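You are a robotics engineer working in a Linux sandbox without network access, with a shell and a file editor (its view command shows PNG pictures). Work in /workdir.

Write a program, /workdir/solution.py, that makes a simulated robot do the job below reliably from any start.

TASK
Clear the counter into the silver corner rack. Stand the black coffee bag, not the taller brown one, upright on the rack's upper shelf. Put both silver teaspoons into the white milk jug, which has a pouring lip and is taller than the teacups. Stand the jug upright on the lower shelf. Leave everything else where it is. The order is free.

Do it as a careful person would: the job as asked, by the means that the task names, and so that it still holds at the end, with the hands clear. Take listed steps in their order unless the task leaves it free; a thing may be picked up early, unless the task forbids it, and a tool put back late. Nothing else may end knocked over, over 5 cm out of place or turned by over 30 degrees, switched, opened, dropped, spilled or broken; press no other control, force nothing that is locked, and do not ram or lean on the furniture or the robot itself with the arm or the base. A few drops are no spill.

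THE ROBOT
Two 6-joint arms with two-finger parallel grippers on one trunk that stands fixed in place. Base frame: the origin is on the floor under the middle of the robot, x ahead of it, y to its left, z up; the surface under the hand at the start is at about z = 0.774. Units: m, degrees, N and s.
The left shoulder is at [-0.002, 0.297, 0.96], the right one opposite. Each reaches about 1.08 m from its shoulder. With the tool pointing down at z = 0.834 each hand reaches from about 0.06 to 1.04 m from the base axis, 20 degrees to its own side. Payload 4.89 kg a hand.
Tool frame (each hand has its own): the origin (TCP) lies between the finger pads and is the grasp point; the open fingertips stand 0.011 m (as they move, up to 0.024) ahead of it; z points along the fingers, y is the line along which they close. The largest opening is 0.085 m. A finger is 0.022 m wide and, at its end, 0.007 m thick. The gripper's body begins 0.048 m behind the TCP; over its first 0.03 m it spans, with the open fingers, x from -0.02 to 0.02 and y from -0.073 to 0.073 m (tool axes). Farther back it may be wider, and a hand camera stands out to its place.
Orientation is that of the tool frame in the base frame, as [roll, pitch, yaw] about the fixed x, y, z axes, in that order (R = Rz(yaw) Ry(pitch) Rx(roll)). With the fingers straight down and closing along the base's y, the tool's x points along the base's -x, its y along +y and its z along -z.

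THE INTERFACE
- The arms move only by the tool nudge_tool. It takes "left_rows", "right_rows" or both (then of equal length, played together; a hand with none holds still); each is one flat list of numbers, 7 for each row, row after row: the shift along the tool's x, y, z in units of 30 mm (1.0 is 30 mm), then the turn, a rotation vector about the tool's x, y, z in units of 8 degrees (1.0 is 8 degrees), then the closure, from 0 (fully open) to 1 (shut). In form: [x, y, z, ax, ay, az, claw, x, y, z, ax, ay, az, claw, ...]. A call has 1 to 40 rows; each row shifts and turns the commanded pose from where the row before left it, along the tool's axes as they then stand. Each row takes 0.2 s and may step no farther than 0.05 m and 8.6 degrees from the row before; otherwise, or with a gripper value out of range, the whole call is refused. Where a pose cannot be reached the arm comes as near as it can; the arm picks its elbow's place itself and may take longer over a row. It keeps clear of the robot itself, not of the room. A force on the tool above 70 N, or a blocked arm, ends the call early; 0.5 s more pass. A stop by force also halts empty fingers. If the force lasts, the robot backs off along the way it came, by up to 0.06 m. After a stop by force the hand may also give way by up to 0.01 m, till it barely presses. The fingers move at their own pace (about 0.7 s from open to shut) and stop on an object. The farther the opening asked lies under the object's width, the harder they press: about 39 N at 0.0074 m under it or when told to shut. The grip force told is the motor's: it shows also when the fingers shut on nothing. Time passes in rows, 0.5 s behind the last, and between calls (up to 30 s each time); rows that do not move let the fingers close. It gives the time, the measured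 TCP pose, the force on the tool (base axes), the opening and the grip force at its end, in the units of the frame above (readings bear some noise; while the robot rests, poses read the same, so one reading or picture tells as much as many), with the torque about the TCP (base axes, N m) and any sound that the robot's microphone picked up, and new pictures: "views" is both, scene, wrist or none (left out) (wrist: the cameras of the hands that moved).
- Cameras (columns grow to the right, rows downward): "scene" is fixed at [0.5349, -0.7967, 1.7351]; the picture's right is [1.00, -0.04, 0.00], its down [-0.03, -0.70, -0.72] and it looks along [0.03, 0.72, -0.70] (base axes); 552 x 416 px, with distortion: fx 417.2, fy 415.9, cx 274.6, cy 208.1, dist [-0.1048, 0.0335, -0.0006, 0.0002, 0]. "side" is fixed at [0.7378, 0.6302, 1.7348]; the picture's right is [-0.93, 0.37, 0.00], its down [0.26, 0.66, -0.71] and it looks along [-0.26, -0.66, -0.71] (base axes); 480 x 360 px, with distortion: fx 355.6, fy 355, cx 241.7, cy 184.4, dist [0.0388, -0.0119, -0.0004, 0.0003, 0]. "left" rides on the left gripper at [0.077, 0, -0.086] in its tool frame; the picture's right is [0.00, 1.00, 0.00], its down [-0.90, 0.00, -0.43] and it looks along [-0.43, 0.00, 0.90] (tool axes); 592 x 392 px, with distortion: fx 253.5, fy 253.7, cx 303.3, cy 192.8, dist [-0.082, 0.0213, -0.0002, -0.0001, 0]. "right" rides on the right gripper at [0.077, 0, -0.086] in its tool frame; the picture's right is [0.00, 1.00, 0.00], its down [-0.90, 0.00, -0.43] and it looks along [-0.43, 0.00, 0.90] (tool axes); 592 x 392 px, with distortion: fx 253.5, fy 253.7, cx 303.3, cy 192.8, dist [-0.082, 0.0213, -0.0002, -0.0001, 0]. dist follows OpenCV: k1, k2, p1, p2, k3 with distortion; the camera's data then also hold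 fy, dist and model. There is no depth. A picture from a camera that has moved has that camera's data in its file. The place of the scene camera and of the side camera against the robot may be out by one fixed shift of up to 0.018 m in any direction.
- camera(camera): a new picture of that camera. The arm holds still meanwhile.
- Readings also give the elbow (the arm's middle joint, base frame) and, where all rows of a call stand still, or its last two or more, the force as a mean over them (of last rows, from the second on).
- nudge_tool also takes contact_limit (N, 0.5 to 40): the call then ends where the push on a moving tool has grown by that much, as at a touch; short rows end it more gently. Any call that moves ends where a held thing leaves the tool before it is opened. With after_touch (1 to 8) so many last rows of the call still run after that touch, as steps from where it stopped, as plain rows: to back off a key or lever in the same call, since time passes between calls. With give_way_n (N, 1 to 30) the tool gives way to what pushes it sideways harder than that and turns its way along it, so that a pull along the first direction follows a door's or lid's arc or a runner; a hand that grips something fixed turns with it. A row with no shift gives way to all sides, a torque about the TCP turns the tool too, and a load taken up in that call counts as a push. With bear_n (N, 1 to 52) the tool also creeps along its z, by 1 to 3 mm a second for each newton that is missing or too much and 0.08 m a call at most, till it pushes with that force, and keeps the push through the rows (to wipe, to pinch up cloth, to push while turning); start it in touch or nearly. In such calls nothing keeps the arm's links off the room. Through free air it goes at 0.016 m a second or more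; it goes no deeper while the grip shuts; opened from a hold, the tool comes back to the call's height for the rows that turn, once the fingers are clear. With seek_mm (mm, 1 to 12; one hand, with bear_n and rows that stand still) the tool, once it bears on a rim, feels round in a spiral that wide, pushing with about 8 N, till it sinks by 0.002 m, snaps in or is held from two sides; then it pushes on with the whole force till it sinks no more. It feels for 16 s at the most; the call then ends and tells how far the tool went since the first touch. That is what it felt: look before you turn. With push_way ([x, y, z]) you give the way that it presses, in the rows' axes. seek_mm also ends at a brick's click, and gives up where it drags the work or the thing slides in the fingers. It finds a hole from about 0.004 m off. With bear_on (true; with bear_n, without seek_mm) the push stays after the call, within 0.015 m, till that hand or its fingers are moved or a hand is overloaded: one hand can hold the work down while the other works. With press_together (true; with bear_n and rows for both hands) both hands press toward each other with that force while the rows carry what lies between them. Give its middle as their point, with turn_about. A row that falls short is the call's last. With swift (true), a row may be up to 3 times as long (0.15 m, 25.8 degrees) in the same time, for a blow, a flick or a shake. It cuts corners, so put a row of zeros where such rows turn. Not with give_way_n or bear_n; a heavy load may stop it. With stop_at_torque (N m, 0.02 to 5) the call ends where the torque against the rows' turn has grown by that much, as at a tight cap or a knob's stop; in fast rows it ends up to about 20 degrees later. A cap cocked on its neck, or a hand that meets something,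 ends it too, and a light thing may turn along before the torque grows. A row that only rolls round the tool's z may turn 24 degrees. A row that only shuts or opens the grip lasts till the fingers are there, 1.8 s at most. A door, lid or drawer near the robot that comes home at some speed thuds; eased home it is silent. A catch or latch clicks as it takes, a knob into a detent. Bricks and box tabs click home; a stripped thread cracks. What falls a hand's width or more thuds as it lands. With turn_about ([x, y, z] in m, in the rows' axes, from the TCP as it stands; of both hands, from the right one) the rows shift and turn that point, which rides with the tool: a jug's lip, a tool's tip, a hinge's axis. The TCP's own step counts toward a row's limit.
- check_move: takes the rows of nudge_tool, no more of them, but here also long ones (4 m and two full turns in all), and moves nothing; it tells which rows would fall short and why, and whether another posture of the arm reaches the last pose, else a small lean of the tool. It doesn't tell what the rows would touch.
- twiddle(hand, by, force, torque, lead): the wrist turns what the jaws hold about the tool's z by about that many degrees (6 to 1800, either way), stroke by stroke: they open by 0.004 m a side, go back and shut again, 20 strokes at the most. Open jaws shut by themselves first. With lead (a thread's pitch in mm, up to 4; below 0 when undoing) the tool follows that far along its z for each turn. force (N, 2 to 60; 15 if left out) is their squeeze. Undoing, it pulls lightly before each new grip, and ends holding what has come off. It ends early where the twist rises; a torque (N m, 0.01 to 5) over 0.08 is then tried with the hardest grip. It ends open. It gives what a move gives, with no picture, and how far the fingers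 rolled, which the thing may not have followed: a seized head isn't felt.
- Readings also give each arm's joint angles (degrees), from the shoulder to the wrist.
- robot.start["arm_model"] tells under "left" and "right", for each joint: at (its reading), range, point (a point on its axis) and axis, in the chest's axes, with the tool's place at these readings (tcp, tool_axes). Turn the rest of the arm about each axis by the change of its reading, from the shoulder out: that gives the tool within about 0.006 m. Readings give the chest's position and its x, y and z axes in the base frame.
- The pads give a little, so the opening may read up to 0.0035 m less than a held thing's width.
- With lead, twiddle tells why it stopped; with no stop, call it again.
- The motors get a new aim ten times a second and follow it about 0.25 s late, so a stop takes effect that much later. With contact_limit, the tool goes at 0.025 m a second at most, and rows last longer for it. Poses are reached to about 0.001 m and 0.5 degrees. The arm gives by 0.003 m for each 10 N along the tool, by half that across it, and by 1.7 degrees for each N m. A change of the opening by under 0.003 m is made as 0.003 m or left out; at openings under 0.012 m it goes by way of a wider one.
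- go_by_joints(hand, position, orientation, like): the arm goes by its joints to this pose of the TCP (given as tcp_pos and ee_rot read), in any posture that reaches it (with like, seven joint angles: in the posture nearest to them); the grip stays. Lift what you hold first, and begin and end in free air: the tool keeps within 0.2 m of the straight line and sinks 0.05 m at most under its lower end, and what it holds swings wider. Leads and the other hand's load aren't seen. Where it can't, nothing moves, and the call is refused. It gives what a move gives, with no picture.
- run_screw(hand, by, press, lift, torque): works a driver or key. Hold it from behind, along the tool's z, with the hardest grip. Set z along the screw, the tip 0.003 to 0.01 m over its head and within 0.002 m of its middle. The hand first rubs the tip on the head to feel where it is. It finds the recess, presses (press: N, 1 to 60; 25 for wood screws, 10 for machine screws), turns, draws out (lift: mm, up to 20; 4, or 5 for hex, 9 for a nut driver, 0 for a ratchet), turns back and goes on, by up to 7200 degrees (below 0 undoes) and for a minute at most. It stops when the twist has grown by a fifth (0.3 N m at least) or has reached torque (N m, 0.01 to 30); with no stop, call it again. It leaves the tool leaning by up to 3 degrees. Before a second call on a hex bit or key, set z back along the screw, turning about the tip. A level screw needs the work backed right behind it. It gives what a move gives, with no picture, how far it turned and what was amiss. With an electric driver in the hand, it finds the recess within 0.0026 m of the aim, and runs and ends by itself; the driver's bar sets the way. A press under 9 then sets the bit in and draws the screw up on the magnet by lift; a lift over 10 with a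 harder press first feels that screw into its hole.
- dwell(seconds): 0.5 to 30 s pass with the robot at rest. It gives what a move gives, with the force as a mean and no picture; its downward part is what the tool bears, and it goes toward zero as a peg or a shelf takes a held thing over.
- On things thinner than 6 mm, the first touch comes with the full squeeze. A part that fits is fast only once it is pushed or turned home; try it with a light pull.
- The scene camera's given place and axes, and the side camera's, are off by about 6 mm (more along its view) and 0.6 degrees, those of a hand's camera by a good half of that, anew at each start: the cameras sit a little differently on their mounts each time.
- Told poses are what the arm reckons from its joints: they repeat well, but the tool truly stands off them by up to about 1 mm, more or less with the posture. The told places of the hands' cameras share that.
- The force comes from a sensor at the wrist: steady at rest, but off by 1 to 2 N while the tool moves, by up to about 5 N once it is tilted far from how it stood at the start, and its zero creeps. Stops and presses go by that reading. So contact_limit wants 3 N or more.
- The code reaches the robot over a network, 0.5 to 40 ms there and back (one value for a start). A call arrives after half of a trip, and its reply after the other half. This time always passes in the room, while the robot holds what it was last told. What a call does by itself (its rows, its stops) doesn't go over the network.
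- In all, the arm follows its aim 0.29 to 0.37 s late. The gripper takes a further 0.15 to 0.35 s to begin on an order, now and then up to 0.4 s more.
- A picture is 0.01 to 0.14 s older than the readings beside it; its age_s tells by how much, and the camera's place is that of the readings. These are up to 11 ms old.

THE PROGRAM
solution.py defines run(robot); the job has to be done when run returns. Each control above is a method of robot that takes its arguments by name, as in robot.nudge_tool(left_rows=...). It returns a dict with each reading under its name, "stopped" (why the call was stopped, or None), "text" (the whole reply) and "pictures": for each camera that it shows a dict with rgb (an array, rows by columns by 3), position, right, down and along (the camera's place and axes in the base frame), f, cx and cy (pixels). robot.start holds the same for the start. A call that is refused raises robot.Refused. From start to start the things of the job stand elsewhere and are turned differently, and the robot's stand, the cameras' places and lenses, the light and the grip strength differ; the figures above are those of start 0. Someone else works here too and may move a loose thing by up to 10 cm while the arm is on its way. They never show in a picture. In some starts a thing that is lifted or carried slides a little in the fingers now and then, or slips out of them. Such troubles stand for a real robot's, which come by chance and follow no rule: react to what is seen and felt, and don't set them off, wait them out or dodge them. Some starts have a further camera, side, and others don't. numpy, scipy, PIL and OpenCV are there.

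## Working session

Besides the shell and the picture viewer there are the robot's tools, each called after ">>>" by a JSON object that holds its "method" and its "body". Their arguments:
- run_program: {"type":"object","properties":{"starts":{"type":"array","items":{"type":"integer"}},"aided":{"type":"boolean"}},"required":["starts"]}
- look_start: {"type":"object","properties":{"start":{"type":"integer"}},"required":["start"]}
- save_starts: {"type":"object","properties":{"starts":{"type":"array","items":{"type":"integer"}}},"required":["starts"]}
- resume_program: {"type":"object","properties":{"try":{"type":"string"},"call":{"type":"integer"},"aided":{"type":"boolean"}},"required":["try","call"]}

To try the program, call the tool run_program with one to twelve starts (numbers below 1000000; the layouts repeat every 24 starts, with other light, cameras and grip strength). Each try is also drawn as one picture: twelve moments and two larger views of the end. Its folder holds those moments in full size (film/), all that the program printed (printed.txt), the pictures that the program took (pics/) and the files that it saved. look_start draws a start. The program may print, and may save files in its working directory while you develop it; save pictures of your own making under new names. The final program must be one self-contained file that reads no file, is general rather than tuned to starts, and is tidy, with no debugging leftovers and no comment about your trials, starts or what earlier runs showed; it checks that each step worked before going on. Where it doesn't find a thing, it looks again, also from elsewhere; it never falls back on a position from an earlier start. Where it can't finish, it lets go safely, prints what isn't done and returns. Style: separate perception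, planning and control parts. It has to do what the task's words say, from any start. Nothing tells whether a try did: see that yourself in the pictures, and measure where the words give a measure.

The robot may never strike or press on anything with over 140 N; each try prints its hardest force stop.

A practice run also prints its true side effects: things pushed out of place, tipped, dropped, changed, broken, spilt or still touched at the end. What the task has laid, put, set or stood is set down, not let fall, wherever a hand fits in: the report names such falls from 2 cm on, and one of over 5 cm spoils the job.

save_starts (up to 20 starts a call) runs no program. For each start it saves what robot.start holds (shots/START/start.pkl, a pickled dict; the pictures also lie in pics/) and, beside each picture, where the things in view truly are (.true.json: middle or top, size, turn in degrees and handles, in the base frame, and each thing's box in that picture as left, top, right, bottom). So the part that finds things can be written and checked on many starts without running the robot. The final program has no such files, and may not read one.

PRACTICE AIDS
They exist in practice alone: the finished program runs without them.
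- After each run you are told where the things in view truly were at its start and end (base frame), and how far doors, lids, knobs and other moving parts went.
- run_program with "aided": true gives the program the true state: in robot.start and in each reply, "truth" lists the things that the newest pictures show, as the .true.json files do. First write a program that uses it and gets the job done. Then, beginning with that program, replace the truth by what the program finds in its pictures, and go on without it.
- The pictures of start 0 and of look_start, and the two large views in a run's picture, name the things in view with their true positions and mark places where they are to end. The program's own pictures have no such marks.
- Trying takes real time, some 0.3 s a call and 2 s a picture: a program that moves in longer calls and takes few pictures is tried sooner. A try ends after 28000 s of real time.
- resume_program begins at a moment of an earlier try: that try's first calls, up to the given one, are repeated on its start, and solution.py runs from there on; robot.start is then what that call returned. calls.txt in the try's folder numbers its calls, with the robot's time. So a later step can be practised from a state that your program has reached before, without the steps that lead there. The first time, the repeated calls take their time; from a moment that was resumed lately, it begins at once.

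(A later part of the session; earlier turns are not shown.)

```bash
cd /workdir; wc -l dev/parts/*.py; ls dev; ls runs | tail -30
```

```text
   134 dev/parts/10_geometry.py
   158 dev/parts/20_shapes.py
   118 dev/parts/25_robot.py
   199 dev/parts/30_pictures.py
   108 dev/parts/32_cameras.py
   288 dev/parts/34_things.py
   133 dev/parts/36_room.py
   234 dev/parts/50_space.py
   305 dev/parts/55_transfers.py
   110 dev/parts/70_control.py
   696 dev/parts/80_job.py
  2483 total
aid1.py
base0.py
bn.py
br.sh
build.sh
cam0.py
common.py
corr003.npy
dv.py
e1.py
e10.py
e11.py
e12.py
e13.py
e2.py
e3.py
e4.py
e5.py
e6.py
e7.py
e8.py
e9.py
ed.py
ex1.py
ex2.py
fake.py
hk.py
lib.py
lint.py
mv.py
parts
parts_v1
parts_v2
parts_v4
parts_v5
ps.py
rp.py
sheet.py
sl.py
t1.py
t10.py
t11.py
t12.py
t13.py
t14.py
t15.py
t16.py
t17.py
t18.py
t19.py
t2.py
t20.py
t21.py
t22.py
t3.py
t30.py
t31.py
t32.py
t33.py
t34.py
t35.py
t36.py
t37.py
t4.py
t40.py
t41.py
t42.py
t43.py
t44.py
t45.py
t46.py
t47.py
t47b.py
t48.py
t49.py
t5.py
t50.py
t51.py
t52.py
t53.py
t54.py
t55.py
t56.py
t57.py
t58.py
t59.py
t6.py
t60.py
t61.py
t62.py
t7.py
t8.py
t9.py
tr.sh
tracing.py
up.py
x1.py
x2.py
x3.py
x3h.py
x4.py
x5.py
x6.py
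x7.py
x8.py
x9.py
040_start164
040_start165
040_start167
041_start145
041_start158
041_start162
041_start164
041_start165
042_start145
043_start145
044_start144
044_start147
044_start150
044_start151
044_start154
044_start156
044_start158
044_start159
044_start162
044_start164
045_start100
045_start102
045_start106
045_start107
045_start145
045_start147
045_start158
045_start162
045_start164
045_start165
```

```bash
cd /workdir; cat dev/parts/55_transfers.py
```

```text
# =============================================================================
# Planning: grips, places and transfers
# =============================================================================

LEAST_ROOM = 0.004
BACK_OFF = 0.09     # how far behind a grip the hand stops to look
LIFT = 0.07


@dataclass
class Grips:
    """Ways to hold a thing, as tool poses in its frame."""
    poses: np.ndarray     # while it is carried
    entries: np.ndarray   # the way in, up to where the fingers shut
    exits: np.ndarray     # the way out, from where they open
    costs: np.ndarray
    width: float          # the opening once the fingers have shut
    opening: float        # the opening on the way in and out

    def __getitem__(self, keep):
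        return Grips(self.poses[keep], self.entries[keep], self.exits[keep], self.costs[keep], self.width, self.opening)

    def slid_to(self, hold):
        return replace(self, poses=hold[None], exits=self.exits @ inv(self.poses[0]) @ hold)


@dataclass
class Places:
    """Poses in which a thing is taken or left, each with the shifts by which it is carried clear."""
    poses: np.ndarray
    costs: np.ndarray
    ways: np.ndarray

    def __getitem__(self, keep):
        return Places(self.poses[keep], self.costs[keep], self.ways[keep])


def columns(rows):
    return [np.array(column) for column in zip(*rows)]


def straight_in(pose):
    return [pose @ shift(z=-back) for back in np.linspace(BACK_OFF, 0.0, 4)]


def plain_grip(pose, cost):
    return pose, straight_in(pose), straight_in(pose)[::-1], cost


def hand_room(shape, tools, opening):
    """The clearance between a shape and the hand behind its pads, for tool poses in the shape's frame."""
    balls = hand_balls(opening)[PADS.stop:]
    return (shape.distance(apply(tools, balls[:, :3])) - balls[:, 3]).min(-1)


def bag_grips():
    """Grips from either side, deep on the filled belly. The empty top gives way to the hand, but cannot be held."""
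    rows = []
    for side, slant, yaw, roll in itertools.product((1, -1), (42, 47, 52, 58, 65, 72), (-8, 0, 8), (0, 180)):
        depth = np.interp(slant, (42, 58), (0.032, 0.04))
        pose = shift(side * (BAG_HALF_WIDTH - depth), 0.004, 0.088) @ turn("z", yaw) @ turn("x", -3) @ turn("y", side * slant)
        pose = pose @ TOOL_DOWN @ turn("z", roll)
        way_in = [shift(z=up) @ pose @ shift(z=-back) for back, up in ((BACK_OFF, 0.02), (0.055, 0.02), (0.02, 0.018), (0.0, 0.0))]
        hold = pose @ shift(z=-0.01)    # the fingers carry the bag forward as they shut
        way_out = [shift(*-back * unit(pose[:2, 2])) @ hold for back in (0.0, 0.036, 0.06, 0.085)]
        if hand_room(BAG, pose, MAX_OPENING) > -0.014:
            rows.append((hold, way_in, way_out, ((62 - slant) / 10) ** 2 + max(side * yaw / 8, -side * yaw / 2)))
    return Grips(*columns(rows), width=0.045, opening=MAX_OPENING)


def jug_grips():
    """Grips on the body from the side, with the handle pointing away from the hand."""
    rows = []
    for yaw, pitch, roll, height in itertools.product(range(-60, 61, 15), (8, 22, 30, 38), (0, 180), (0.05, 0.064, 0.078)):
        pose = shift(z=height) @ turn("z", yaw) @ turn("y", 90 + pitch) @ turn("z", roll)
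        room, at_need = hand_room(FULL_JUG, pose, MAX_OPENING), abs(yaw) > 45 or pitch < 22
        if room > 0.002:
            rows.append(plain_grip(pose @ shift(z=min(room - 0.008, 0.0)), (yaw / 50) ** 2 + 30 * abs(height - 0.064) + 6 * at_need))
    return Grips(*columns(rows), width=0.07, opening=MAX_OPENING)


def spoon_grips():
    """Pinches on the stem where it arches off the counter. Those nearer its end reach into the jug."""
    near_end = itertools.product([-0.026], (5, 12, 20, 28, 35), [0], [0])
    near_middle = itertools.product([-0.005], (-30, -15, 0, 15, 30), (-14, 0, 14), (0, 180))
    at_need = itertools.product((-0.034, 0.012), (-20, 0, 20), (-14, 14), (0, 180))
    rows = []
    for along, lean, skew, roll in itertools.chain(near_end, near_middle, at_need):
        attitude = turn("x", skew) @ turn("y", -lean) @ turn("x", 180.0) @ turn("z", roll)
        tips = apply(attitude, box((-FINGER_HALF_WIDTH, FINGER_HALF_WIDTH), (-0.016, 0.016), [fingertip(0.008)]))
        lowest = attitude[:3, :3] @ (-FINGER_HALF_WIDTH * np.sign(np.round(attitude[2, 0], 3)), 0.0, fingertip(0.008))
        pose = shift(along - lowest[0], -lowest[1], 0.001 - tips[:, 2].min()) @ attitude
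        rows.append(plain_grip(pose, (lean / 40) ** 2 + abs(skew) * (0.3 + 10 * abs(along + 0.005)) + roll / 180))
    return Grips(*columns(rows), width=0.0075, opening=0.018)


def on_counter(poses, costs=0.0):
    poses = np.reshape(poses, (-1, 4, 4))
    return Places(poses, np.zeros(len(poses)) + costs, np.tile([0 * UP, LIFT * UP], (len(poses), 1, 1)))


def on_shelf(rack, level):
    """Upright poses on a shelf; things come down onto the upper one and in over the rim to the lower."""
    over = (RIM_HEIGHT + 0.022) * UP
    outward = [rack[:3, :3] @ turn("z", yaw)[:3, 0] for yaw in (205, 225, 245)]
    ways = [[0 * UP, over + 0.02 * UP]] if level == "upper" else [[0 * UP, over, over + 0.19 * way] for way in outward]
    rows = []
    for x, y, yaw, way in itertools.product((-0.036, -0.018, 0.0), (-0.036, -0.018, 0.0), range(0, 360, 15), ways):
        rows.append((rack @ shift(x, y, SHELF_HEIGHTS[level]) @ turn("z", yaw), 15 * math.hypot(x, y), way))
    return Places(*columns(rows))


def in_jug(jug, handle=None):
    """Poses of a spoon that stands on its bowl in the jug, leaning away from the hand.

    If another's handle already leans on the rim, the hand does not come from that side,
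    and the bowl steps away from it once it is through the neck.
    """
    away = np.zeros(3) if handle is None else unit((jug[:3, 3] - handle) * (1, 1, 0))
    aside = 0.011 * away
    way = [0 * UP, 0.015 * UP, 0.045 * UP - aside, (0.115 if handle is None else 0.15) * UP - aside]
    rows = []
    for yaw, lean in itertools.product(range(0, 360, 10), (4, 10, 16)):
        pose = shift(*aside) @ jug @ shift(z=0.05) @ turn("z", yaw) @ turn("y", 90 - lean) @ shift(-0.026, 0.0, -0.007)
        over_handle = max(-away @ pose[:3, 2], 0.0)
        if over_handle < 0.7:
            rows.append((pose, (lean / 12) ** 2 + 4 * over_handle, way))
    return Places(*columns(rows))


def stopovers(scene, near):
    """Poses on bare counter, near and far, where a thing can be put down to be gripped anew."""
    spots = scene.spots[scene.distance(scene.spots + 0.02 * UP) >= FAR]
    chosen = []
    for spot in spots[np.argsort(norm(spots - near, axis=1))]:
        if all(norm(spot - other) > 0.09 for other in chosen):
            chosen.append(spot)
    options = list(itertools.product(chosen[:12], range(0, 360, 30)))
    return on_counter([shift(*spot) @ turn("z", yaw) for spot, yaw in options], [4 * norm(spot - near) for spot, _ in options])


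def crowding(room):
    """The cost of a clearance."""
    return np.where(room > LEAST_ROOM, (0.02 / np.maximum(room, LEAST_ROOM)) ** 2, np.inf)


def way_samples(ways):
    """Shifts along each way, sample by sample."""
    legs = zip(np.moveaxis(ways, 1, 0), np.moveaxis(ways, 1, 0)[1:])
    return np.concatenate([np.linspace(a, b, math.ceil(norm(b - a, axis=1).max() / 0.035) + 1)[1:] for a, b in legs])


def fitting_places(scene, shape, places):
    """The places to which the thing itself can be brought, with the cost of how tight that is."""
    points = apply(places.poses, shape.skin)
    room = scene.distance(points[:, shape.skin[:, 2] > 0.03]).min(1)
    for offset in way_samples(places.ways):
        keep = room > LEAST_ROOM
        room[keep] = np.minimum(room[keep], scene.distance(points[keep] + offset[keep, None]).min(1))
    return replace(places, costs=places.costs + crowding(room))[room > LEAST_ROOM]


def access(space, grips, places, paths):
    """For each place and grip, the cost of the open hand's path there and of carrying the thing clear."""
    room = np.full((len(places.poses), len(grips.poses)), FAR)
    strain = np.zeros_like(room)
    stops = [(tools, 0 * places.ways[:, 0], grips.opening) for tools in np.moveaxis(paths, 1, 0)]
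    stops += [(grips.poses, offset, grips.width) for offset in way_samples(places.ways)] if room.size else []
    for tools, offset, opening in stops:
        i, j = np.nonzero(room > LEAST_ROOM)
        poses = places.poses[i] @ tools[j]
        poses[:, :3, 3] += offset[i]
        joints = space.arm.inverse(poses)
        room[i, j] = np.minimum(room[i, j], space.room(joints, opening))
        strain[i, j] = np.fmax(strain[i, j], space.arm.strain(joints))
    return places.costs[:, None] + crowding(room) + 2 * strain


def taking(space, grips, places):
    return access(space, grips, places, grips.entries) + grips.costs


def leaving(space, grips, places):
    return access(space, grips, places, grips.exits)


@dataclass
class Transfer:
    cost: float
    hand: str = None
    grip: int = None
    stopovers: Places = None  # where the thing goes first, if not straight to its goal


def plan_transfer(spaces, grips, source, goal):
    """The best hand and grip to bring a thing from its source to one of the goal's places."""
    best = Transfer(np.inf)
    for hand, space in spaces.items():
        costs = taking(space, grips, source)[0]
        order = np.argsort(costs)[:min(80, np.isfinite(costs).sum())]
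        costs = costs[order] + leaving(space, grips[order], goal).min(0, initial=np.inf)
        if costs.min(initial=np.inf) < best.cost:
            best = Transfer(costs.min(), hand, order[costs.argmin()])
    return best


def onward_costs(spaces, grips, places, goal):
    """For each place, the cost of bringing a thing on from there to the goal."""
    costs = np.full(len(places.poses), np.inf)
    for space in spaces.values():
        onward = leaving(space, grips, goal).min(0, initial=np.inf)
        order = np.argsort(onward + grips.costs)[:16]
        costs = np.minimum(costs, (taking(space, grips[order], places) + onward[order]).min(1))
    return costs


def plan_detour(spaces, grips, source, goal):
    """The best transfer to a place on the counter from which a new grip leads on to the goal."""
    spots = stopovers(spaces["right"].scene, source.poses[0, :3, 3])
    costs = onward_costs(spaces, grips, spots, goal)
    spots = replace(spots, costs=costs)[np.isfinite(costs)]
    return replace(plan_transfer(spaces, grips, source, spots), stopovers=spots)


def plan_delivery(space, start, grip, places, costs, load, level):
    """The best place to which a load can be carried from the start, and the legs of that carry; else None."""
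    costs = costs.copy()
    for _ in range(4):
        if not np.isfinite(costs).any():
            break
        place = places[[costs.argmin()]]
        end = shift(*place.ways[0, -1]) @ place.poses[0] @ grip.poses[0]
        for allowed in (replace(space, wary=True), space):
            if level:
                legs = plan_level_carry(allowed, start, end, grip.width, load)
            else:
                legs = plan_travel(allowed, *space.arm.inverse(np.array([start, end])), grip.width, load)
            if legs:
                return place, legs
        costs[[gap(pose, place.poses[0])[1] < 40 for pose in places.poses]] = np.inf
    return None


# Places (x, y) low on one half of the bag, and the headings, for pushes that turn it without tipping it.
BAG_PUSHES = [(0.059, -0.028, 195), (0.059, -0.035, 190), (0.059, 0.025, 180), (0.045, 0.033, 270)]


@dataclass
class Push:
    cost: float
    hand: str = None
    path: np.ndarray = None     # of the tool: in, round and out again
    result: np.ndarray = None   # the bag's likely pose after it


def pushed_round(pose, wall, point, direction):
    """The poses that the standing bag goes through as a finger pushes a point of it in a direction (both in its frame)."""
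    middle, mean_radius = np.array([0.0, 0.008, 0.0]), 0.037    # of the weight on its bottom
    lever = np.cross(point - middle, direction)[2]
    pivot = middle + mean_radius ** 2 / lever * np.cross(UP, direction)
    stages = pose @ shift(*pivot) @ turn("z", np.sign(lever) * np.arange(0, 71, 10)) @ shift(*-pivot)
    overlaps = apply(inv(wall) @ stages, BAG.corners)[..., 0].max(1) - 0.008
    stages[:, :3, 3] -= np.outer(np.maximum(overlaps - max(overlaps[0], 0.0), 0.0), wall[:3, 0])
    return stages


def push_paths(stages, point, direction):
    """Paths of the shut hand, one for each attitude, on which its fingertips alone push the bag through the stages."""
    azimuth, slant, roll = lattice(np.arange(0, 360, 10), (25, 40, 55, 66), np.arange(0, 360, 30)).reshape(-1, 3).T
    attitudes = (turn("z", azimuth) @ turn("y", slant) @ TOOL_DOWN @ turn("z", roll) @ shift(z=-fingertip(0.0)))[:, None]
    touching, beside = (np.array([shift(*apply(stage, point - off * direction)) for stage in stages]) for off in (0.007, 0.011))
    attitudes = attitudes[hand_room(BAG, inv(stages) @ touching @ attitudes, 0.0).min(1) > 0.003]
    way = attitudes @ straight_in(np.eye(4))
    return np.concatenate([beside[0] @ way, touching @ attitudes, beside[-1] @ way[:, ::-1]], axis=1)


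def path_costs(space, paths, opening):
    costs = np.zeros(len(paths))
    for poses in np.moveaxis(paths, 1, 0):
        keep = np.isfinite(costs)
        joints = space.arm.inverse(poses[keep])
        costs[keep] = np.maximum(costs[keep], crowding(space.room(joints, opening)) + 2 * np.nan_to_num(space.arm.strain(joints)))
    return costs


def plan_push(spaces, grips, source, goal):
    """The push that turns the standing bag best for a grip; its cost includes that of the transfer after it."""
    scene, options = spaces["right"].scene, []
    for side, (x, y, heading) in itertools.product((1, -1), BAG_PUSHES):
        point, direction = np.array([(x, y, 0.035), turn("z", heading)[:3, 0]]) * (side, 1, 1)
        stages = pushed_round(source.poses[0], scene.wall, point, direction)
        room = replace(scene, wall=None).distance(apply(stages, BAG.skin)).min(1)
        room = np.minimum.accumulate(np.where(room < room[0], room, FAR))
        costs = crowding(2 * room) + onward_costs(spaces, grips, on_counter(stages), goal)
        options += [(costs[last], stages[:last + 1], point, direction) for last in range(2, len(stages))]
    best = Push(np.inf)
    for (onward, stages, *contact), (hand, space) in itertools.product(sorted(options, key=lambda option: option[0]), spaces.items()):
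        if onward + 0.5 < best.cost:
            paths = push_paths(stages, *contact)
            costs = onward + path_costs(space, paths, 0.0)
            if costs.min(initial=np.inf) < best.cost:
                best = Push(costs.min(), hand, paths[costs.argmin()], stages[-1])
    return best
```

```bash
cd /workdir; cat dev/parts/80_job.py
```

```text
# =============================================================================
# The job: moving about and looking
# =============================================================================

# Places (x, y, z) and attitudes (yaw, lean) from which the right hand looks over the counter; the left mirrors them.
SURVEY = [(0.33, -0.20, 1.12, 0, 0), (0.56, -0.18, 1.18, 20, 4), (0.46, -0.08, 1.22, 25, 40), (0.68, -0.40, 1.24, 0, 28)]
SURVEY_SHIFTS = [shift(), shift(0.03, -0.12, -0.02), shift(0.05, 0.08, 0.05)]


class Workplace:
    """The two arms, their cameras, and what they have found out about the room."""

    def __init__(self, robot):
        self.arms = {hand: Arm(robot, hand) for hand in HANDS}
        self.eyes = Eyes(robot, self.arms)
        self.found = Inventory()
        self.scene = Scene()
        self.survey_shifts = itertools.cycle(SURVEY_SHIFTS)

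    def other(self, arm):
        return next(other for other in self.arms.values() if other is not arm)

    def space(self, arm, other_postures=None):
        """The arm's free space, with the other arm where it is or in all of the given postures."""
        other = self.other(arm)
        return Space(self.scene, arm.kinematics, Sweep(other.kinematics, other.joints if other_postures is None else other_postures))

    def travel(self, arm, posture):
        """Bring an empty hand to a posture; tells whether there was a way."""
        if np.abs(arm.joints - posture).max() < 1.0:
            return True
        legs = plan_travel(self.space(arm), arm.joints, posture, max(arm.opening, arm.asked_opening))
        if legs:
            arm.follow(legs, BRISK)
        return bool(legs)

    def park(self, *arms):
        for arm in [arm for arm in arms if not self.travel(arm, arm.home)]:
            if not self.travel(arm, arm.home):
                raise Trouble(f"the {arm.hand} arm finds no way back")

    def post(self, arms, sight, other_postures=None):
        """Bring one of the arms to where its camera has that sight; gives the arm, or None."""
        options = [(cost, arm, posture) for arm in arms
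                   for cost, posture in plan_viewpoints(self.space(arm, other_postures), arm.joints, MAX_OPENING, sight)]
        for _, arm, posture in sorted(options, key=lambda option: option[0]):
            if self.travel(arm, posture):
                if arm.asked_opening < MAX_OPENING:
                    arm.set_opening(MAX_OPENING)
                return arm
        return None

    def look_round(self, arms, sight, count):
        """Views of a sight from several directions."""
        views = []
        for _ in range(count):
            arm = self.post(arms, replace(sight, shunned=[view.eye for view in views]))
            if arm:
                views.append(self.eyes.look(arm))
        return views

    def survey(self, arms):
        """Shots of the whole counter from high above it, from other places each time."""
        offset, shots = next(self.survey_shifts), []
        self.park(*arms)
        for arm in arms:
            arm.set_opening(MAX_OPENING)
            shots.append(self.eyes.shoot(arm))
            for x, y, z, yaw, lean in SURVEY:
                pose = arm.own(offset @ shift(x, y, z) @ turn("z", yaw) @ turn("y", -lean) @ TOOL_DOWN)
                if self.travel(arm, arm.kinematics.inverse(pose)):
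                    shots.append(self.eyes.shoot(arm))
            self.park(arm)
        return shots

    def explore(self):
        """Find the things of the job and all that stands round them."""
        arms = list(self.arms.values())
        shots = [self.eyes.shoot(arm) for arm in arms]
        for _ in SURVEY_SHIFTS:
            shots += self.survey(arms)
            self.eyes.calibrate(shots)
            views = [self.eyes.view(shot) for shot in shots]
            self.found = take_inventory(views)
            if self.found.complete:
                break
        if not self.found.rack:
            raise Trouble("the rack was not found")
        rack, views = self.found.rack.pose, past(views, self.found.things, 7)
        self.scene = Scene(rack[2, 3], find_wall(views, rack), self.found.things, *map_clutter(views, self.found))

    def check_rack(self):
        """The rack stands loose, so its pose is taken anew."""
        rack = self.found.rack
        marks = apply(rack.pose, np.c_[FLOWERS, np.full(len(FLOWERS), 0.03)])
        pose = find_rack(self.look_round(list(self.arms.values()), Sight(marks, 0.45, 45), 3))
        if pose is not None and abs(pose[2, 3] - self.scene.counter) < 0.005:
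            rack.pose = shift(z=self.scene.counter - pose[2, 3]) @ pose


# =============================================================================
# The job: one thing from the counter to its goal
# =============================================================================

ASKEW = 15.0    # the tilt from which a thing no longer counts as upright


class Handling:
    """Takes a thing to its goal, by way of a new grip where needed, and sets right what goes wrong.

    Subclasses tell how their thing is found (find, track), gripped (possible_grips), and where it goes (goal, arrived).
    """
    TRIES = 20
    LEVEL = True          # it has to stay upright
    WATCHED = False       # the hand that takes it is too close to see it, so the other one looks on
    HOVER = 0.0           # how far over the grip the hand stops on its way in
    GUARD = GENTLE_TOUCH  # the touch at which it stops there
    TOLERANCE = 0.012     # how far off it may seem to be without having moved
    SHAPE: Shape
    LOOK: tuple           # the distance and slant from which it shows well
    LEAST_MATCH: float
    WIDTHS: tuple         # the openings that show that it is held
    PLAY: tuple           # how far it is likely to shift and turn in the fingers, in tool axes

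    def __init__(self, place, thing):
        self.place, self.thing = place, thing
        self.arm = self.watcher = self.stopovers = None
        self.hold = None      # the tool's pose in the thing's frame while it is held
        self.way_out = []     # the poses through which the hand came in
        self.lost = False
        self.leeway = 0.0     # how close it has had to come to the clutter
        self.tried = []       # the poses in which it would not be set down
        self.grips, self.choice = self.possible_grips(), None

    def run(self):
        trouble, troubles = None, []
        for _ in range(self.TRIES):
            try:
                if trouble:
                    self.recover()
                trouble = None
                if self.advance():
                    return
            except Trouble as error:
                trouble = str(error)
                print(f"{self.thing.shape.name}: {trouble}")
                troubles.append(trouble)
                if troubles.count(trouble) == 7:
                    break
        self.abandon()
        raise Trouble(trouble or "it took too many tries")

    def advance(self):
        """Make the next move; tells whether the thing is at its goal instead."""
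        if self.lost:
            self.relocate(self.free_arms)
        if self.hold is None:
            if self.arrived():
                return True
            if not self.choose_grip():
                return False
            self.take()
        self.put()
        return False

    # --- what is known of the thing

    @property
    def grip(self):
        grip = self.grips[[self.choice]]
        return grip if self.hold is None else grip.slid_to(self.hold)

    @property
    def free_arms(self):
        return [arm for arm in self.place.arms.values() if arm is not self.arm or self.hold is None]

    @property
    def others(self):
        return self.place.scene.without(self.thing)

    def sight(self, *poses):
        return Sight(np.vstack([apply(pose, np.outer((0.6, 1.4), self.thing.shape.middle)) for pose in poses]),
                     *self.LOOK, subjects=(self.thing,))

    def views(self, *arms):
        arms = arms or ([self.watcher] if self.WATCHED else [self.arm, self.watcher])
        return unhidden([self.place.eyes.look(arm) for arm in arms if arm], self.others.things, self.thing.middle)

    def confirm(self, *arms, tolerance=None):
        """Look whether the thing stands where it is thought to; gives its pose as seen."""
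        fit = self.track(self.views(*arms))
        if fit.seen < 0.3:
            return self.thing.pose
        if fit.match < self.LEAST_MATCH or gap(fit.pose, self.thing.pose)[0] > (tolerance or self.TOLERANCE):
            raise Trouble("it is not where it was expected")
        return fit.pose

    def relocate(self, arms):
        fits = self.search(arms)
        if not fits:
            return self.missing()
        self.thing.pose, self.lost = fits[0].pose, False

    def search(self, arms):
        """Look for the thing round its last place, and then all over the counter; gives its fits."""
        place, others = self.place, self.others.things
        x, y, _ = self.thing.middle
        middle = np.array([x, y, self.surface_under(x, y)])
        marks = middle + self.thing.shape.middle + ring(0.06, 0.0, 4)
        somewhere = Thing(Shape("search area", loft([ring(0.14, 0.0), ring(0.14, 2 * self.thing.shape.middle[2])])), shift(*middle))
        place.scene.things.append(somewhere)
        try:
            views = place.look_round(arms, Sight(marks, self.LOOK[0] + 0.1, 35, (self.thing, somewhere)), 3)
        finally:
            place.scene.things.remove(somewhere)
        fits = self.find_nearby(unhidden(views, others, marks.mean(0)), search_area(middle, (0.2, 0.2)))
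        if not fits:
            views = [place.eyes.view(shot) for shot in place.survey(arms)]
            fits = self.find(past(views, others), whole_counter(place.scene.counter))
        return fits

    def find_nearby(self, views, area):
        return self.find(views, area)

    def surface_under(self, x, y):
        return self.place.scene.counter

    def missing(self):
        raise Trouble("it is nowhere to be seen")

    def secure(self):
        """Make sure of the grip; tells whether the thing is held."""
        return self.WIDTHS[0] < self.arm.opening < self.WIDTHS[1]

    def check_hold(self):
        self.thing.pose = self.arm.pose @ inv(self.hold)
        if not self.secure():
            raise Trouble("it is not between the fingers")

    def measure_hold(self):
        """Take in how the thing has slid or turned in the fingers; if by much, its way has to be planned anew."""
        fit, planned = fit_held(self.views(), self.SHAPE, self.arm.pose, self.grips.poses[self.choice], self.PLAY), self.hold
        if fit.seen > 0.4 and fit.match > 0.22:
            self.hold = inv(fit.pose) @ self.arm.pose
        distance, angle = gap(planned, self.hold)
        if distance > 0.016 or angle > 2.2 * self.PLAY[4]:
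            raise Trouble("it has slid in the fingers")

    # --- planning

    def space(self, arm):
        """The arm's free space without the thing, with the other arm out of the way."""
        return replace(self.place.space(arm, self.place.other(arm).home), scene=replace(self.others, leeway=self.leeway))

    def problem(self):
        """What a transfer is planned from: the arms' spaces, the grips, the source and the goal."""
        return {hand: self.space(arm) for hand, arm in self.place.arms.items()}, self.grips, on_counter(self.thing.pose), self.goal()

    def choose_grip(self):
        """Settle on a hand and a grip; tells whether the thing is ready to be taken."""
        problem = self.problem()
        transfer = plan_transfer(*problem)
        if transfer.cost > 10:
            detour = plan_detour(*problem)
            transfer = detour if detour.cost + 4 < transfer.cost else transfer
        return self.adopt(transfer)

    def adopt(self, transfer):
        """Take on a transfer; tells whether there is a way for it."""
        if transfer.hand is None:
            self.leeway += 0.007
            raise Trouble("neither hand can get at it")
        self.arm, self.choice, self.stopovers = self.place.arms[transfer.hand], transfer.grip, transfer.stopovers
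        self.grips.costs[self.choice] += 0.5    # so that other grips get their turn if this one keeps failing
        return bool(self.delivery(shift(z=LIFT) @ self.thing.pose @ self.grip.poses[0]))

    def delivery(self, start):
        """The place to which the thing goes from a pose of the hand, and the legs of that carry; else None."""
        grip, skin = self.grip, self.thing.shape.skin
        places = self.goal() if self.stopovers is None else self.stopovers
        costs = leaving(self.space(self.arm), grip, places)[:, 0]
        costs += [5 * sum(gap(pose, tried)[1] < 25 for tried in self.tried) for pose in places.poses]
        load = apply(inv(grip.poses[0]), skin[::len(skin) // 200 + 1])
        level = self.LEVEL and tilt(start @ inv(grip.poses[0])) < ASKEW
        delivery = plan_delivery(Handling.space(self, self.arm), start, grip, places, costs, load, level)
        if delivery is None:
            self.grips.costs += [3 * (gap(pose, grip.poses[0])[1] < 20) for pose in self.grips.poses]
        return delivery

    def choose_place(self, start):
        delivery = self.delivery(start)
        if delivery is None:
            self.divert()
            if self.thing.pose[2, 3] < self.place.scene.counter + 0.005:
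                self.let_go()
            raise Trouble("there is no way to its place")
        return delivery

    def divert(self):
        """Have the held thing put down on the counter instead."""
        self.stopovers = stopovers(self.others, self.thing.middle)

    # --- acting

    def post_watcher(self, sight, path):
        """Bring the other hand to where it sees the sight, clear of this hand's path of poses."""
        other, postures = self.place.other(self.arm), self.arm.kinematics.inverse(np.array(path))
        sight = replace(sight, screen=self.place.space(other, postures[-1]).other)
        self.watcher = self.place.post([other], sight, postures)
        if not self.watcher:
            self.place.park(other)

    def approach(self, path, opening):
        """Bring the hand to where its path to the thing begins; gives the thing's pose as seen then."""
        self.watcher = None
        self.place.park(self.place.other(self.arm))
        if self.WATCHED:
            self.post_watcher(self.sight(self.thing.pose), [self.arm.pose, *path])
            self.confirm()
        self.arm.set_opening(opening)
        if not self.place.travel(self.arm, self.arm.kinematics.inverse(path[0])):
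            raise Trouble("there is no way to it")
        return self.confirm()

    def take(self):
        arm, grip, thing = self.arm, self.grip, self.thing
        seen = self.approach(thing.pose @ grip.entries[0], grip.opening)
        for entry in grip.entries[0, 1:]:
            if not self.WATCHED:
                thing.pose = corrected(thing.pose, seen, (arm.pose @ HAND_CAMERA)[:3, 3])
            self.way_out.append(arm.pose)
            arm.move(shift(z=self.HOVER) @ thing.pose @ entry, guard=self.GUARD)
            seen = self.confirm()
        self.shut()
        self.hold = grip.poses[0]
        if not self.secure():
            raise Trouble("the fingers missed it")
        self.way_out = [shift(z=LIFT) @ thing.pose @ self.hold, shift(z=0.003) @ arm.pose]

    def shut(self):
        self.arm.set_opening(0.0)

    def back_out(self):
        poses, self.way_out = self.way_out[::-1], []
        if poses:
            self.arm.move(*poses)

    def put(self):
        arm = self.arm
        spot, legs = self.choose_place(self.way_out[0] if self.way_out else arm.pose)
        pose, way = spot.poses[0], spot.ways[0]
        path = [arm.pose, *np.concatenate(legs)[::6], *pose @ self.grip.exits[0], *(shift(*step) @ pose @ self.hold for step in way)]
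        self.post_watcher(self.sight(pose, shift(*way[-1]) @ pose), path)
        self.back_out()
        self.check_hold()
        arm.follow(legs, STEADY)
        self.check_hold()
        self.look_ahead()
        self.way_out = [arm.pose]
        self.tried.append(pose)
        self.set_down(pose, way)
        self.thing.pose = self.tried.pop()
        self.let_go()
        self.inspect()

    def look_ahead(self):
        self.measure_hold()

    def set_down(self, pose, way):
        goal = pose @ self.hold
        for step in [*way[:0:-1], 0.012 * UP]:
            self.arm.move(shift(*step) @ goal, guard=GENTLE_TOUCH)
            self.way_out.append(self.arm.pose)
        if not self.arm.feel(shift(z=-0.018) @ goal):
            raise Trouble("nothing bears it there")
        self.check_hold()

    def let_go(self):
        arm, grip = self.arm, self.grip
        self.hold, self.way_out = None, []
        arm.set_opening(grip.opening)
        self.draw_back(arm.pose @ inv(grip.poses[0]) @ grip.exits[0])

    def room(self, poses):
        return self.space(self.arm).room(self.arm.kinematics.inverse(poses), self.arm.opening)

    def draw_back(self, poses):
        """Follow the way out as far as there is room."""
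        room = self.room(poses)
        self.arm.move(*poses[np.logical_and.accumulate(room >= min(room[0], 0.0))])

    def inspect(self):
        self.thing.pose = self.confirm(tolerance=0.03)

    def recover(self):
        if self.hold is not None:
            self.thing.pose = self.arm.pose @ inv(self.hold)
            if not self.secure():
                self.let_go()
        self.lost = self.hold is None
        self.back_out()

    def abandon(self):
        """Put down whatever is still held, and see where the thing is left."""
        for _ in range(3):
            with contextlib.suppress(Trouble):
                self.recover()
                if self.hold is None:
                    return self.relocate(self.free_arms)
                self.divert()
                return self.put()
        if self.hold is not None:
            self.arm.feel(shift(z=self.place.scene.counter - self.arm.pose[2, 3]) @ self.arm.pose, speed=CAREFUL)
            self.let_go()


class ShelfHandling(Handling):
    """For a thing that is to stand on one of the rack's shelves."""
    SHELF: str

    def goal(self):
        return fitting_places(self.others, self.thing.shape, on_shelf(self.place.found.rack.pose, self.SHELF))

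    def surface_under(self, x, y):
        rack = self.place.found.rack.pose
        from_corner = apply(inv(rack), (x, y, 0.0))[:2] - RACK_CORNER
        return rack[2, 3] + SHELF_HEIGHTS[self.SHELF] * (from_corner.max() < 0 and norm(from_corner) < RACK_RADIUS)

    def arrived(self):
        return self.surface_under(*self.thing.middle[:2]) > self.place.scene.counter + 0.005 and tilt(self.thing.pose) < ASKEW


class BagHandling(ShelfHandling):
    SHAPE, SHELF, WATCHED, GUARD, TOLERANCE = BAG, "upper", True, FIRM_TOUCH, 0.02
    LOOK, LEAST_MATCH, PLAY = (0.42, 60), 0.2, (0.005, 0.002, 0.005, 3.0, 6.0, 3.0)

    def find(self, views, area):
        return [track_bag(views, fit.pose) for fit in find_bags(views, area)]

    def track(self, views):
        return track_bag(views, self.thing.pose)

    def possible_grips(self):
        return bag_grips()

    def sight(self, *poses):
        """The bag is best seen from its broad sides."""
        sight = super().sight(*poses)
        return replace(sight, shunned=sight.marks.mean(0) + np.outer((1, -1), poses[0][:3, 0]) + 0.5 * UP)

    def choose_grip(self):
        """Where its sides are hard to get at, the bag is first turned on the counter."""
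        problem = self.problem()
        transfer = plan_transfer(*problem)
        push = plan_push(*problem) if transfer.cost > 6 else None
        if push and push.cost + 3 < transfer.cost:
            self.push_round(push)
            return False
        return self.adopt(transfer)

    def push_round(self, push):
        self.arm = self.place.arms[push.hand]
        self.approach(push.path, 0.0)
        self.way_out = [push.path[0]]
        self.arm.move(*push.path)
        self.thing.pose, self.lost, self.way_out = push.result, True, []

    def shut(self):
        self.arm.set_opening(self.grip.width)

    def secure(self):
        """The soft bag is squeezed no farther than it takes to hold it: a finger that sinks in catches on it."""
        arm = self.arm
        arm.rest()
        while arm.squeeze < 2.8 and arm.asked_opening > 0.016:
            arm.set_opening(arm.asked_opening - 0.005)
            arm.rest()
        return arm.squeeze > 1.0

    def draw_back(self, poses):
        """The foil may cling to a finger. Then the hand stands the bag up again, and wipes down it to get free."""
        for drop in (0.0, 0.02, 0.025, 0.03, 0.035):
            path = shift(z=-drop) @ poses[:2] @ turn("y", -350 * drop * np.sign(poses[0, 2, 0]))
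            if self.room(path).min() > 0:
                self.arm.move(path[0])
                before = self.views()
                self.arm.move(path[1])
                if all(stirred(*pair, self.thing) < 0.1 for pair in zip(before, self.views())):
                    break
        super().draw_back(poses[1:])


class JugHandling(ShelfHandling):
    SHAPE, SHELF = JUG, "lower"
    LOOK, LEAST_MATCH, WIDTHS, PLAY = (0.32, 55), 0.2, (0.05, 0.08), (0.003, 0.001, 0.003, 1.0, 4.0, 1.0)
    fall = None    # its pose while it lies fallen

    def find(self, views, area):
        return find_jugs(views, area)

    def find_nearby(self, views, area):
        clutter = self.place.scene.clutter
        return self.find(views, area) or [fit for fit in find_fallen_jugs(views, area) if clutter(apply(fit.pose, JUG.middle)) > 0.01]

    def track(self, views):
        return track_jug(views, self.thing.pose)

    def possible_grips(self):
        return jug_grips()

    def run(self):
        self.place.check_rack()
        self.lost = True
        super().run()

    def goal(self):
        return super().goal() if self.fall is None else stopovers(self.others, self.thing.middle)

    def choose_grip(self):
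        """A jug that has fallen over is stood up on the counter, and gets back the spoons that it has lost."""
        fall, self.fall = self.fall, self.thing.pose if tilt(self.thing.pose) > ASKEW else None
        if fall is not None and self.fall is None and self.refill(apply(fall, JUG.mouth).mean(0)):
            self.lost = True
            return False
        return super().choose_grip()

    def refill(self, spill):
        """Put back the spoons that lie about; tells whether there were any."""
        place, in_jug = self.place, self.place.found.in_jug
        for count in range(2):
            spoon = SpoonHandling(place, Thing(SPOON, shift(*spill)))
            fits = spoon.search(self.free_arms)
            if not fits:
                return count > 0
            handle = find_handle(place.look_round(self.free_arms, spoon.sight(), 2), self.thing.pose)
            in_jug[:] = [inv(self.thing.pose) @ handle.pose] if handle.match > 0.3 else []
            spoon.thing.pose = fits[0].pose
            place.scene.things.append(spoon.thing)
            attempt("a spilt teaspoon back in the jug", SpoonHandling, place, spoon.thing)
        return True


class JugClearing(JugHandling):
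    """Puts the jug down elsewhere on the counter, out of the way."""

    def __init__(self, place, thing):
        super().__init__(place, thing)
        self.origin = Thing(thing.shape, thing.pose)

    def goal(self):
        return stopovers(replace(self.others, things=[*self.others.things, self.origin]), self.origin.middle)

    def arrived(self):
        return gap(self.thing.pose, self.origin.pose)[0] > 0.05 and tilt(self.thing.pose) < ASKEW


class SpoonHandling(Handling):
    SHAPE, LEVEL, HOVER = SPOON, False, 0.005
    LOOK, LEAST_MATCH, WIDTHS, PLAY = (0.3, 55), 0.33, (0.0012, 0.011), (0.004, 0.001, 0.002, 2.0, 5.0, 1.5)

    def __init__(self, place, thing):
        super().__init__(place, thing)
        self.jug = place.found.jug

    @property
    def fellows(self):
        """The spoons that are in the jug already."""
        return [Thing(SPOON, self.jug.pose @ pose) for pose in self.place.found.in_jug]

    def find(self, views, area):
        return find_spoons(views, area)

    def track(self, views):
        return track_spoon(views, self.thing.pose)

    def possible_grips(self):
        return spoon_grips()

    def goal(self):
        return in_jug(self.jug.pose, *(apply(spoon.pose, SPOON_END) for spoon in self.fellows))

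    def arrived(self):
        return self.thing not in self.place.scene.things

    def adopt(self, transfer):
        if transfer.hand is None and self.jug.distance(apply(self.thing.pose, SPOON.skin)).min() < 0.05:
            JugClearing(self.place, self.jug).run()
            self.lost = True
            return False
        return super().adopt(transfer)

    def space(self, arm):
        """The fingers go down to just over the jug's rim."""
        return super().space(arm).replacing(self.jug, Thing(RIMLESS_JUG, self.jug.pose), *self.fellows)

    def sight(self, *poses):
        if self.stopovers is not None:
            return super().sight(*poses)
        return Sight(apply(self.jug.pose, np.outer((0.02, 0.09, 0.15), UP)), *self.LOOK, subjects=(self.thing, self.jug))

    def shut(self):
        """The fingertips feel for the counter, so that they get under the stem's edges."""
        self.arm.feel(shift(z=-2 * self.HOVER) @ self.arm.pose)
        self.arm.move(shift(z=0.0005) @ self.arm.pose)
        super().shut()
        if self.snapped_over:
            self.arm.set_opening(self.grip.opening)
            raise Trouble("the fingers did not get it by its edges")

    @property
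    def snapped_over(self):
        """A stem that lies flat between the pads works its way out of them."""
        return self.arm.opening < 0.0045

    def confirm_jug(self):
        """Look whether the jug is still in its place, and find it if not."""
        jug = JugHandling(self.place, self.jug)
        try:
            jug.confirm(self.watcher, tolerance=0.006)
        except Trouble:
            self.back_out()
            jug.relocate(self.free_arms)
            raise Trouble("the jug has moved") from None

    def look_ahead(self):
        if self.stopovers is None:
            if self.snapped_over:
                self.divert()
                raise Trouble("it has turned over in the fingers")
            self.confirm_jug()
        if not self.snapped_over:
            super().look_ahead()

    def set_down(self, pose, way):
        if self.stopovers is not None:
            return super().set_down(pose, way)
        goal = pose @ self.hold
        self.arm.move(shift(*way[-1]) @ goal)
        for height in (0.06, 0.012):
            left = self.arm.pose[2, 3] - goal[2, 3]
            if left > height:
                self.arm.feel(*(shift(*step) @ goal for step in way[::-1] if step[2] < left - 0.005), speed=CAREFUL)
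        self.check_hold()
        if self.arm.pose[2, 3] - goal[2, 3] > 0.035:
            raise Trouble("it does not go in")
        self.confirm_jug()

    def inspect(self):
        if self.stopovers is not None:
            return super().inspect()
        self.settle([self.place.eyes.look(arm) for arm in (self.arm, self.watcher) if arm])

    def missing(self):
        """A spoon that was lost over the jug and is not on the counter has gone in."""
        if norm((self.thing.middle - self.jug.middle)[:2]) > 0.06:
            super().missing()
        self.stopovers = None
        self.settle(self.place.look_round(self.free_arms, self.sight(), 2))

    def settle(self, views):
        """Look for the handle over the rim; from then on the spoon is a part of the jug."""
        fit = find_handle(views, self.jug.pose)
        if fit.match < 0.3:
            raise Trouble("it does not show in the jug")
        self.place.found.in_jug.append(inv(self.jug.pose) @ fit.pose)
        self.place.scene.things.remove(self.thing)
        self.jug.shape, self.lost = FULL_JUG, False


def attempt(aim, handling, place, thing):
    """Do one step of the job, and tell how it went."""
    try:
        if not thing:
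            raise Trouble("not found")
        handling(place, thing).run()
        print(f"Done: {aim}.")
    except Trouble as trouble:
        print(f"Not done: {aim} ({trouble}).")


def run(robot):
    place = Workplace(robot)
    try:
        place.explore()
    except Trouble as trouble:
        print(f"Nothing is done: {trouble}.")
        return
    found = place.found
    first, second, *_ = [*found.spoons, None, None] if found.jug else [None, None]
    attempt("the black coffee bag on the upper shelf", BagHandling, place, found.bag)
    attempt("the first teaspoon in the jug", SpoonHandling, place, first)
    attempt("the second teaspoon in the jug", SpoonHandling, place, second)
    attempt("the jug on the lower shelf", JugHandling, place, found.jug)
    with contextlib.suppress(Trouble):
        place.park(*place.arms.values())
```

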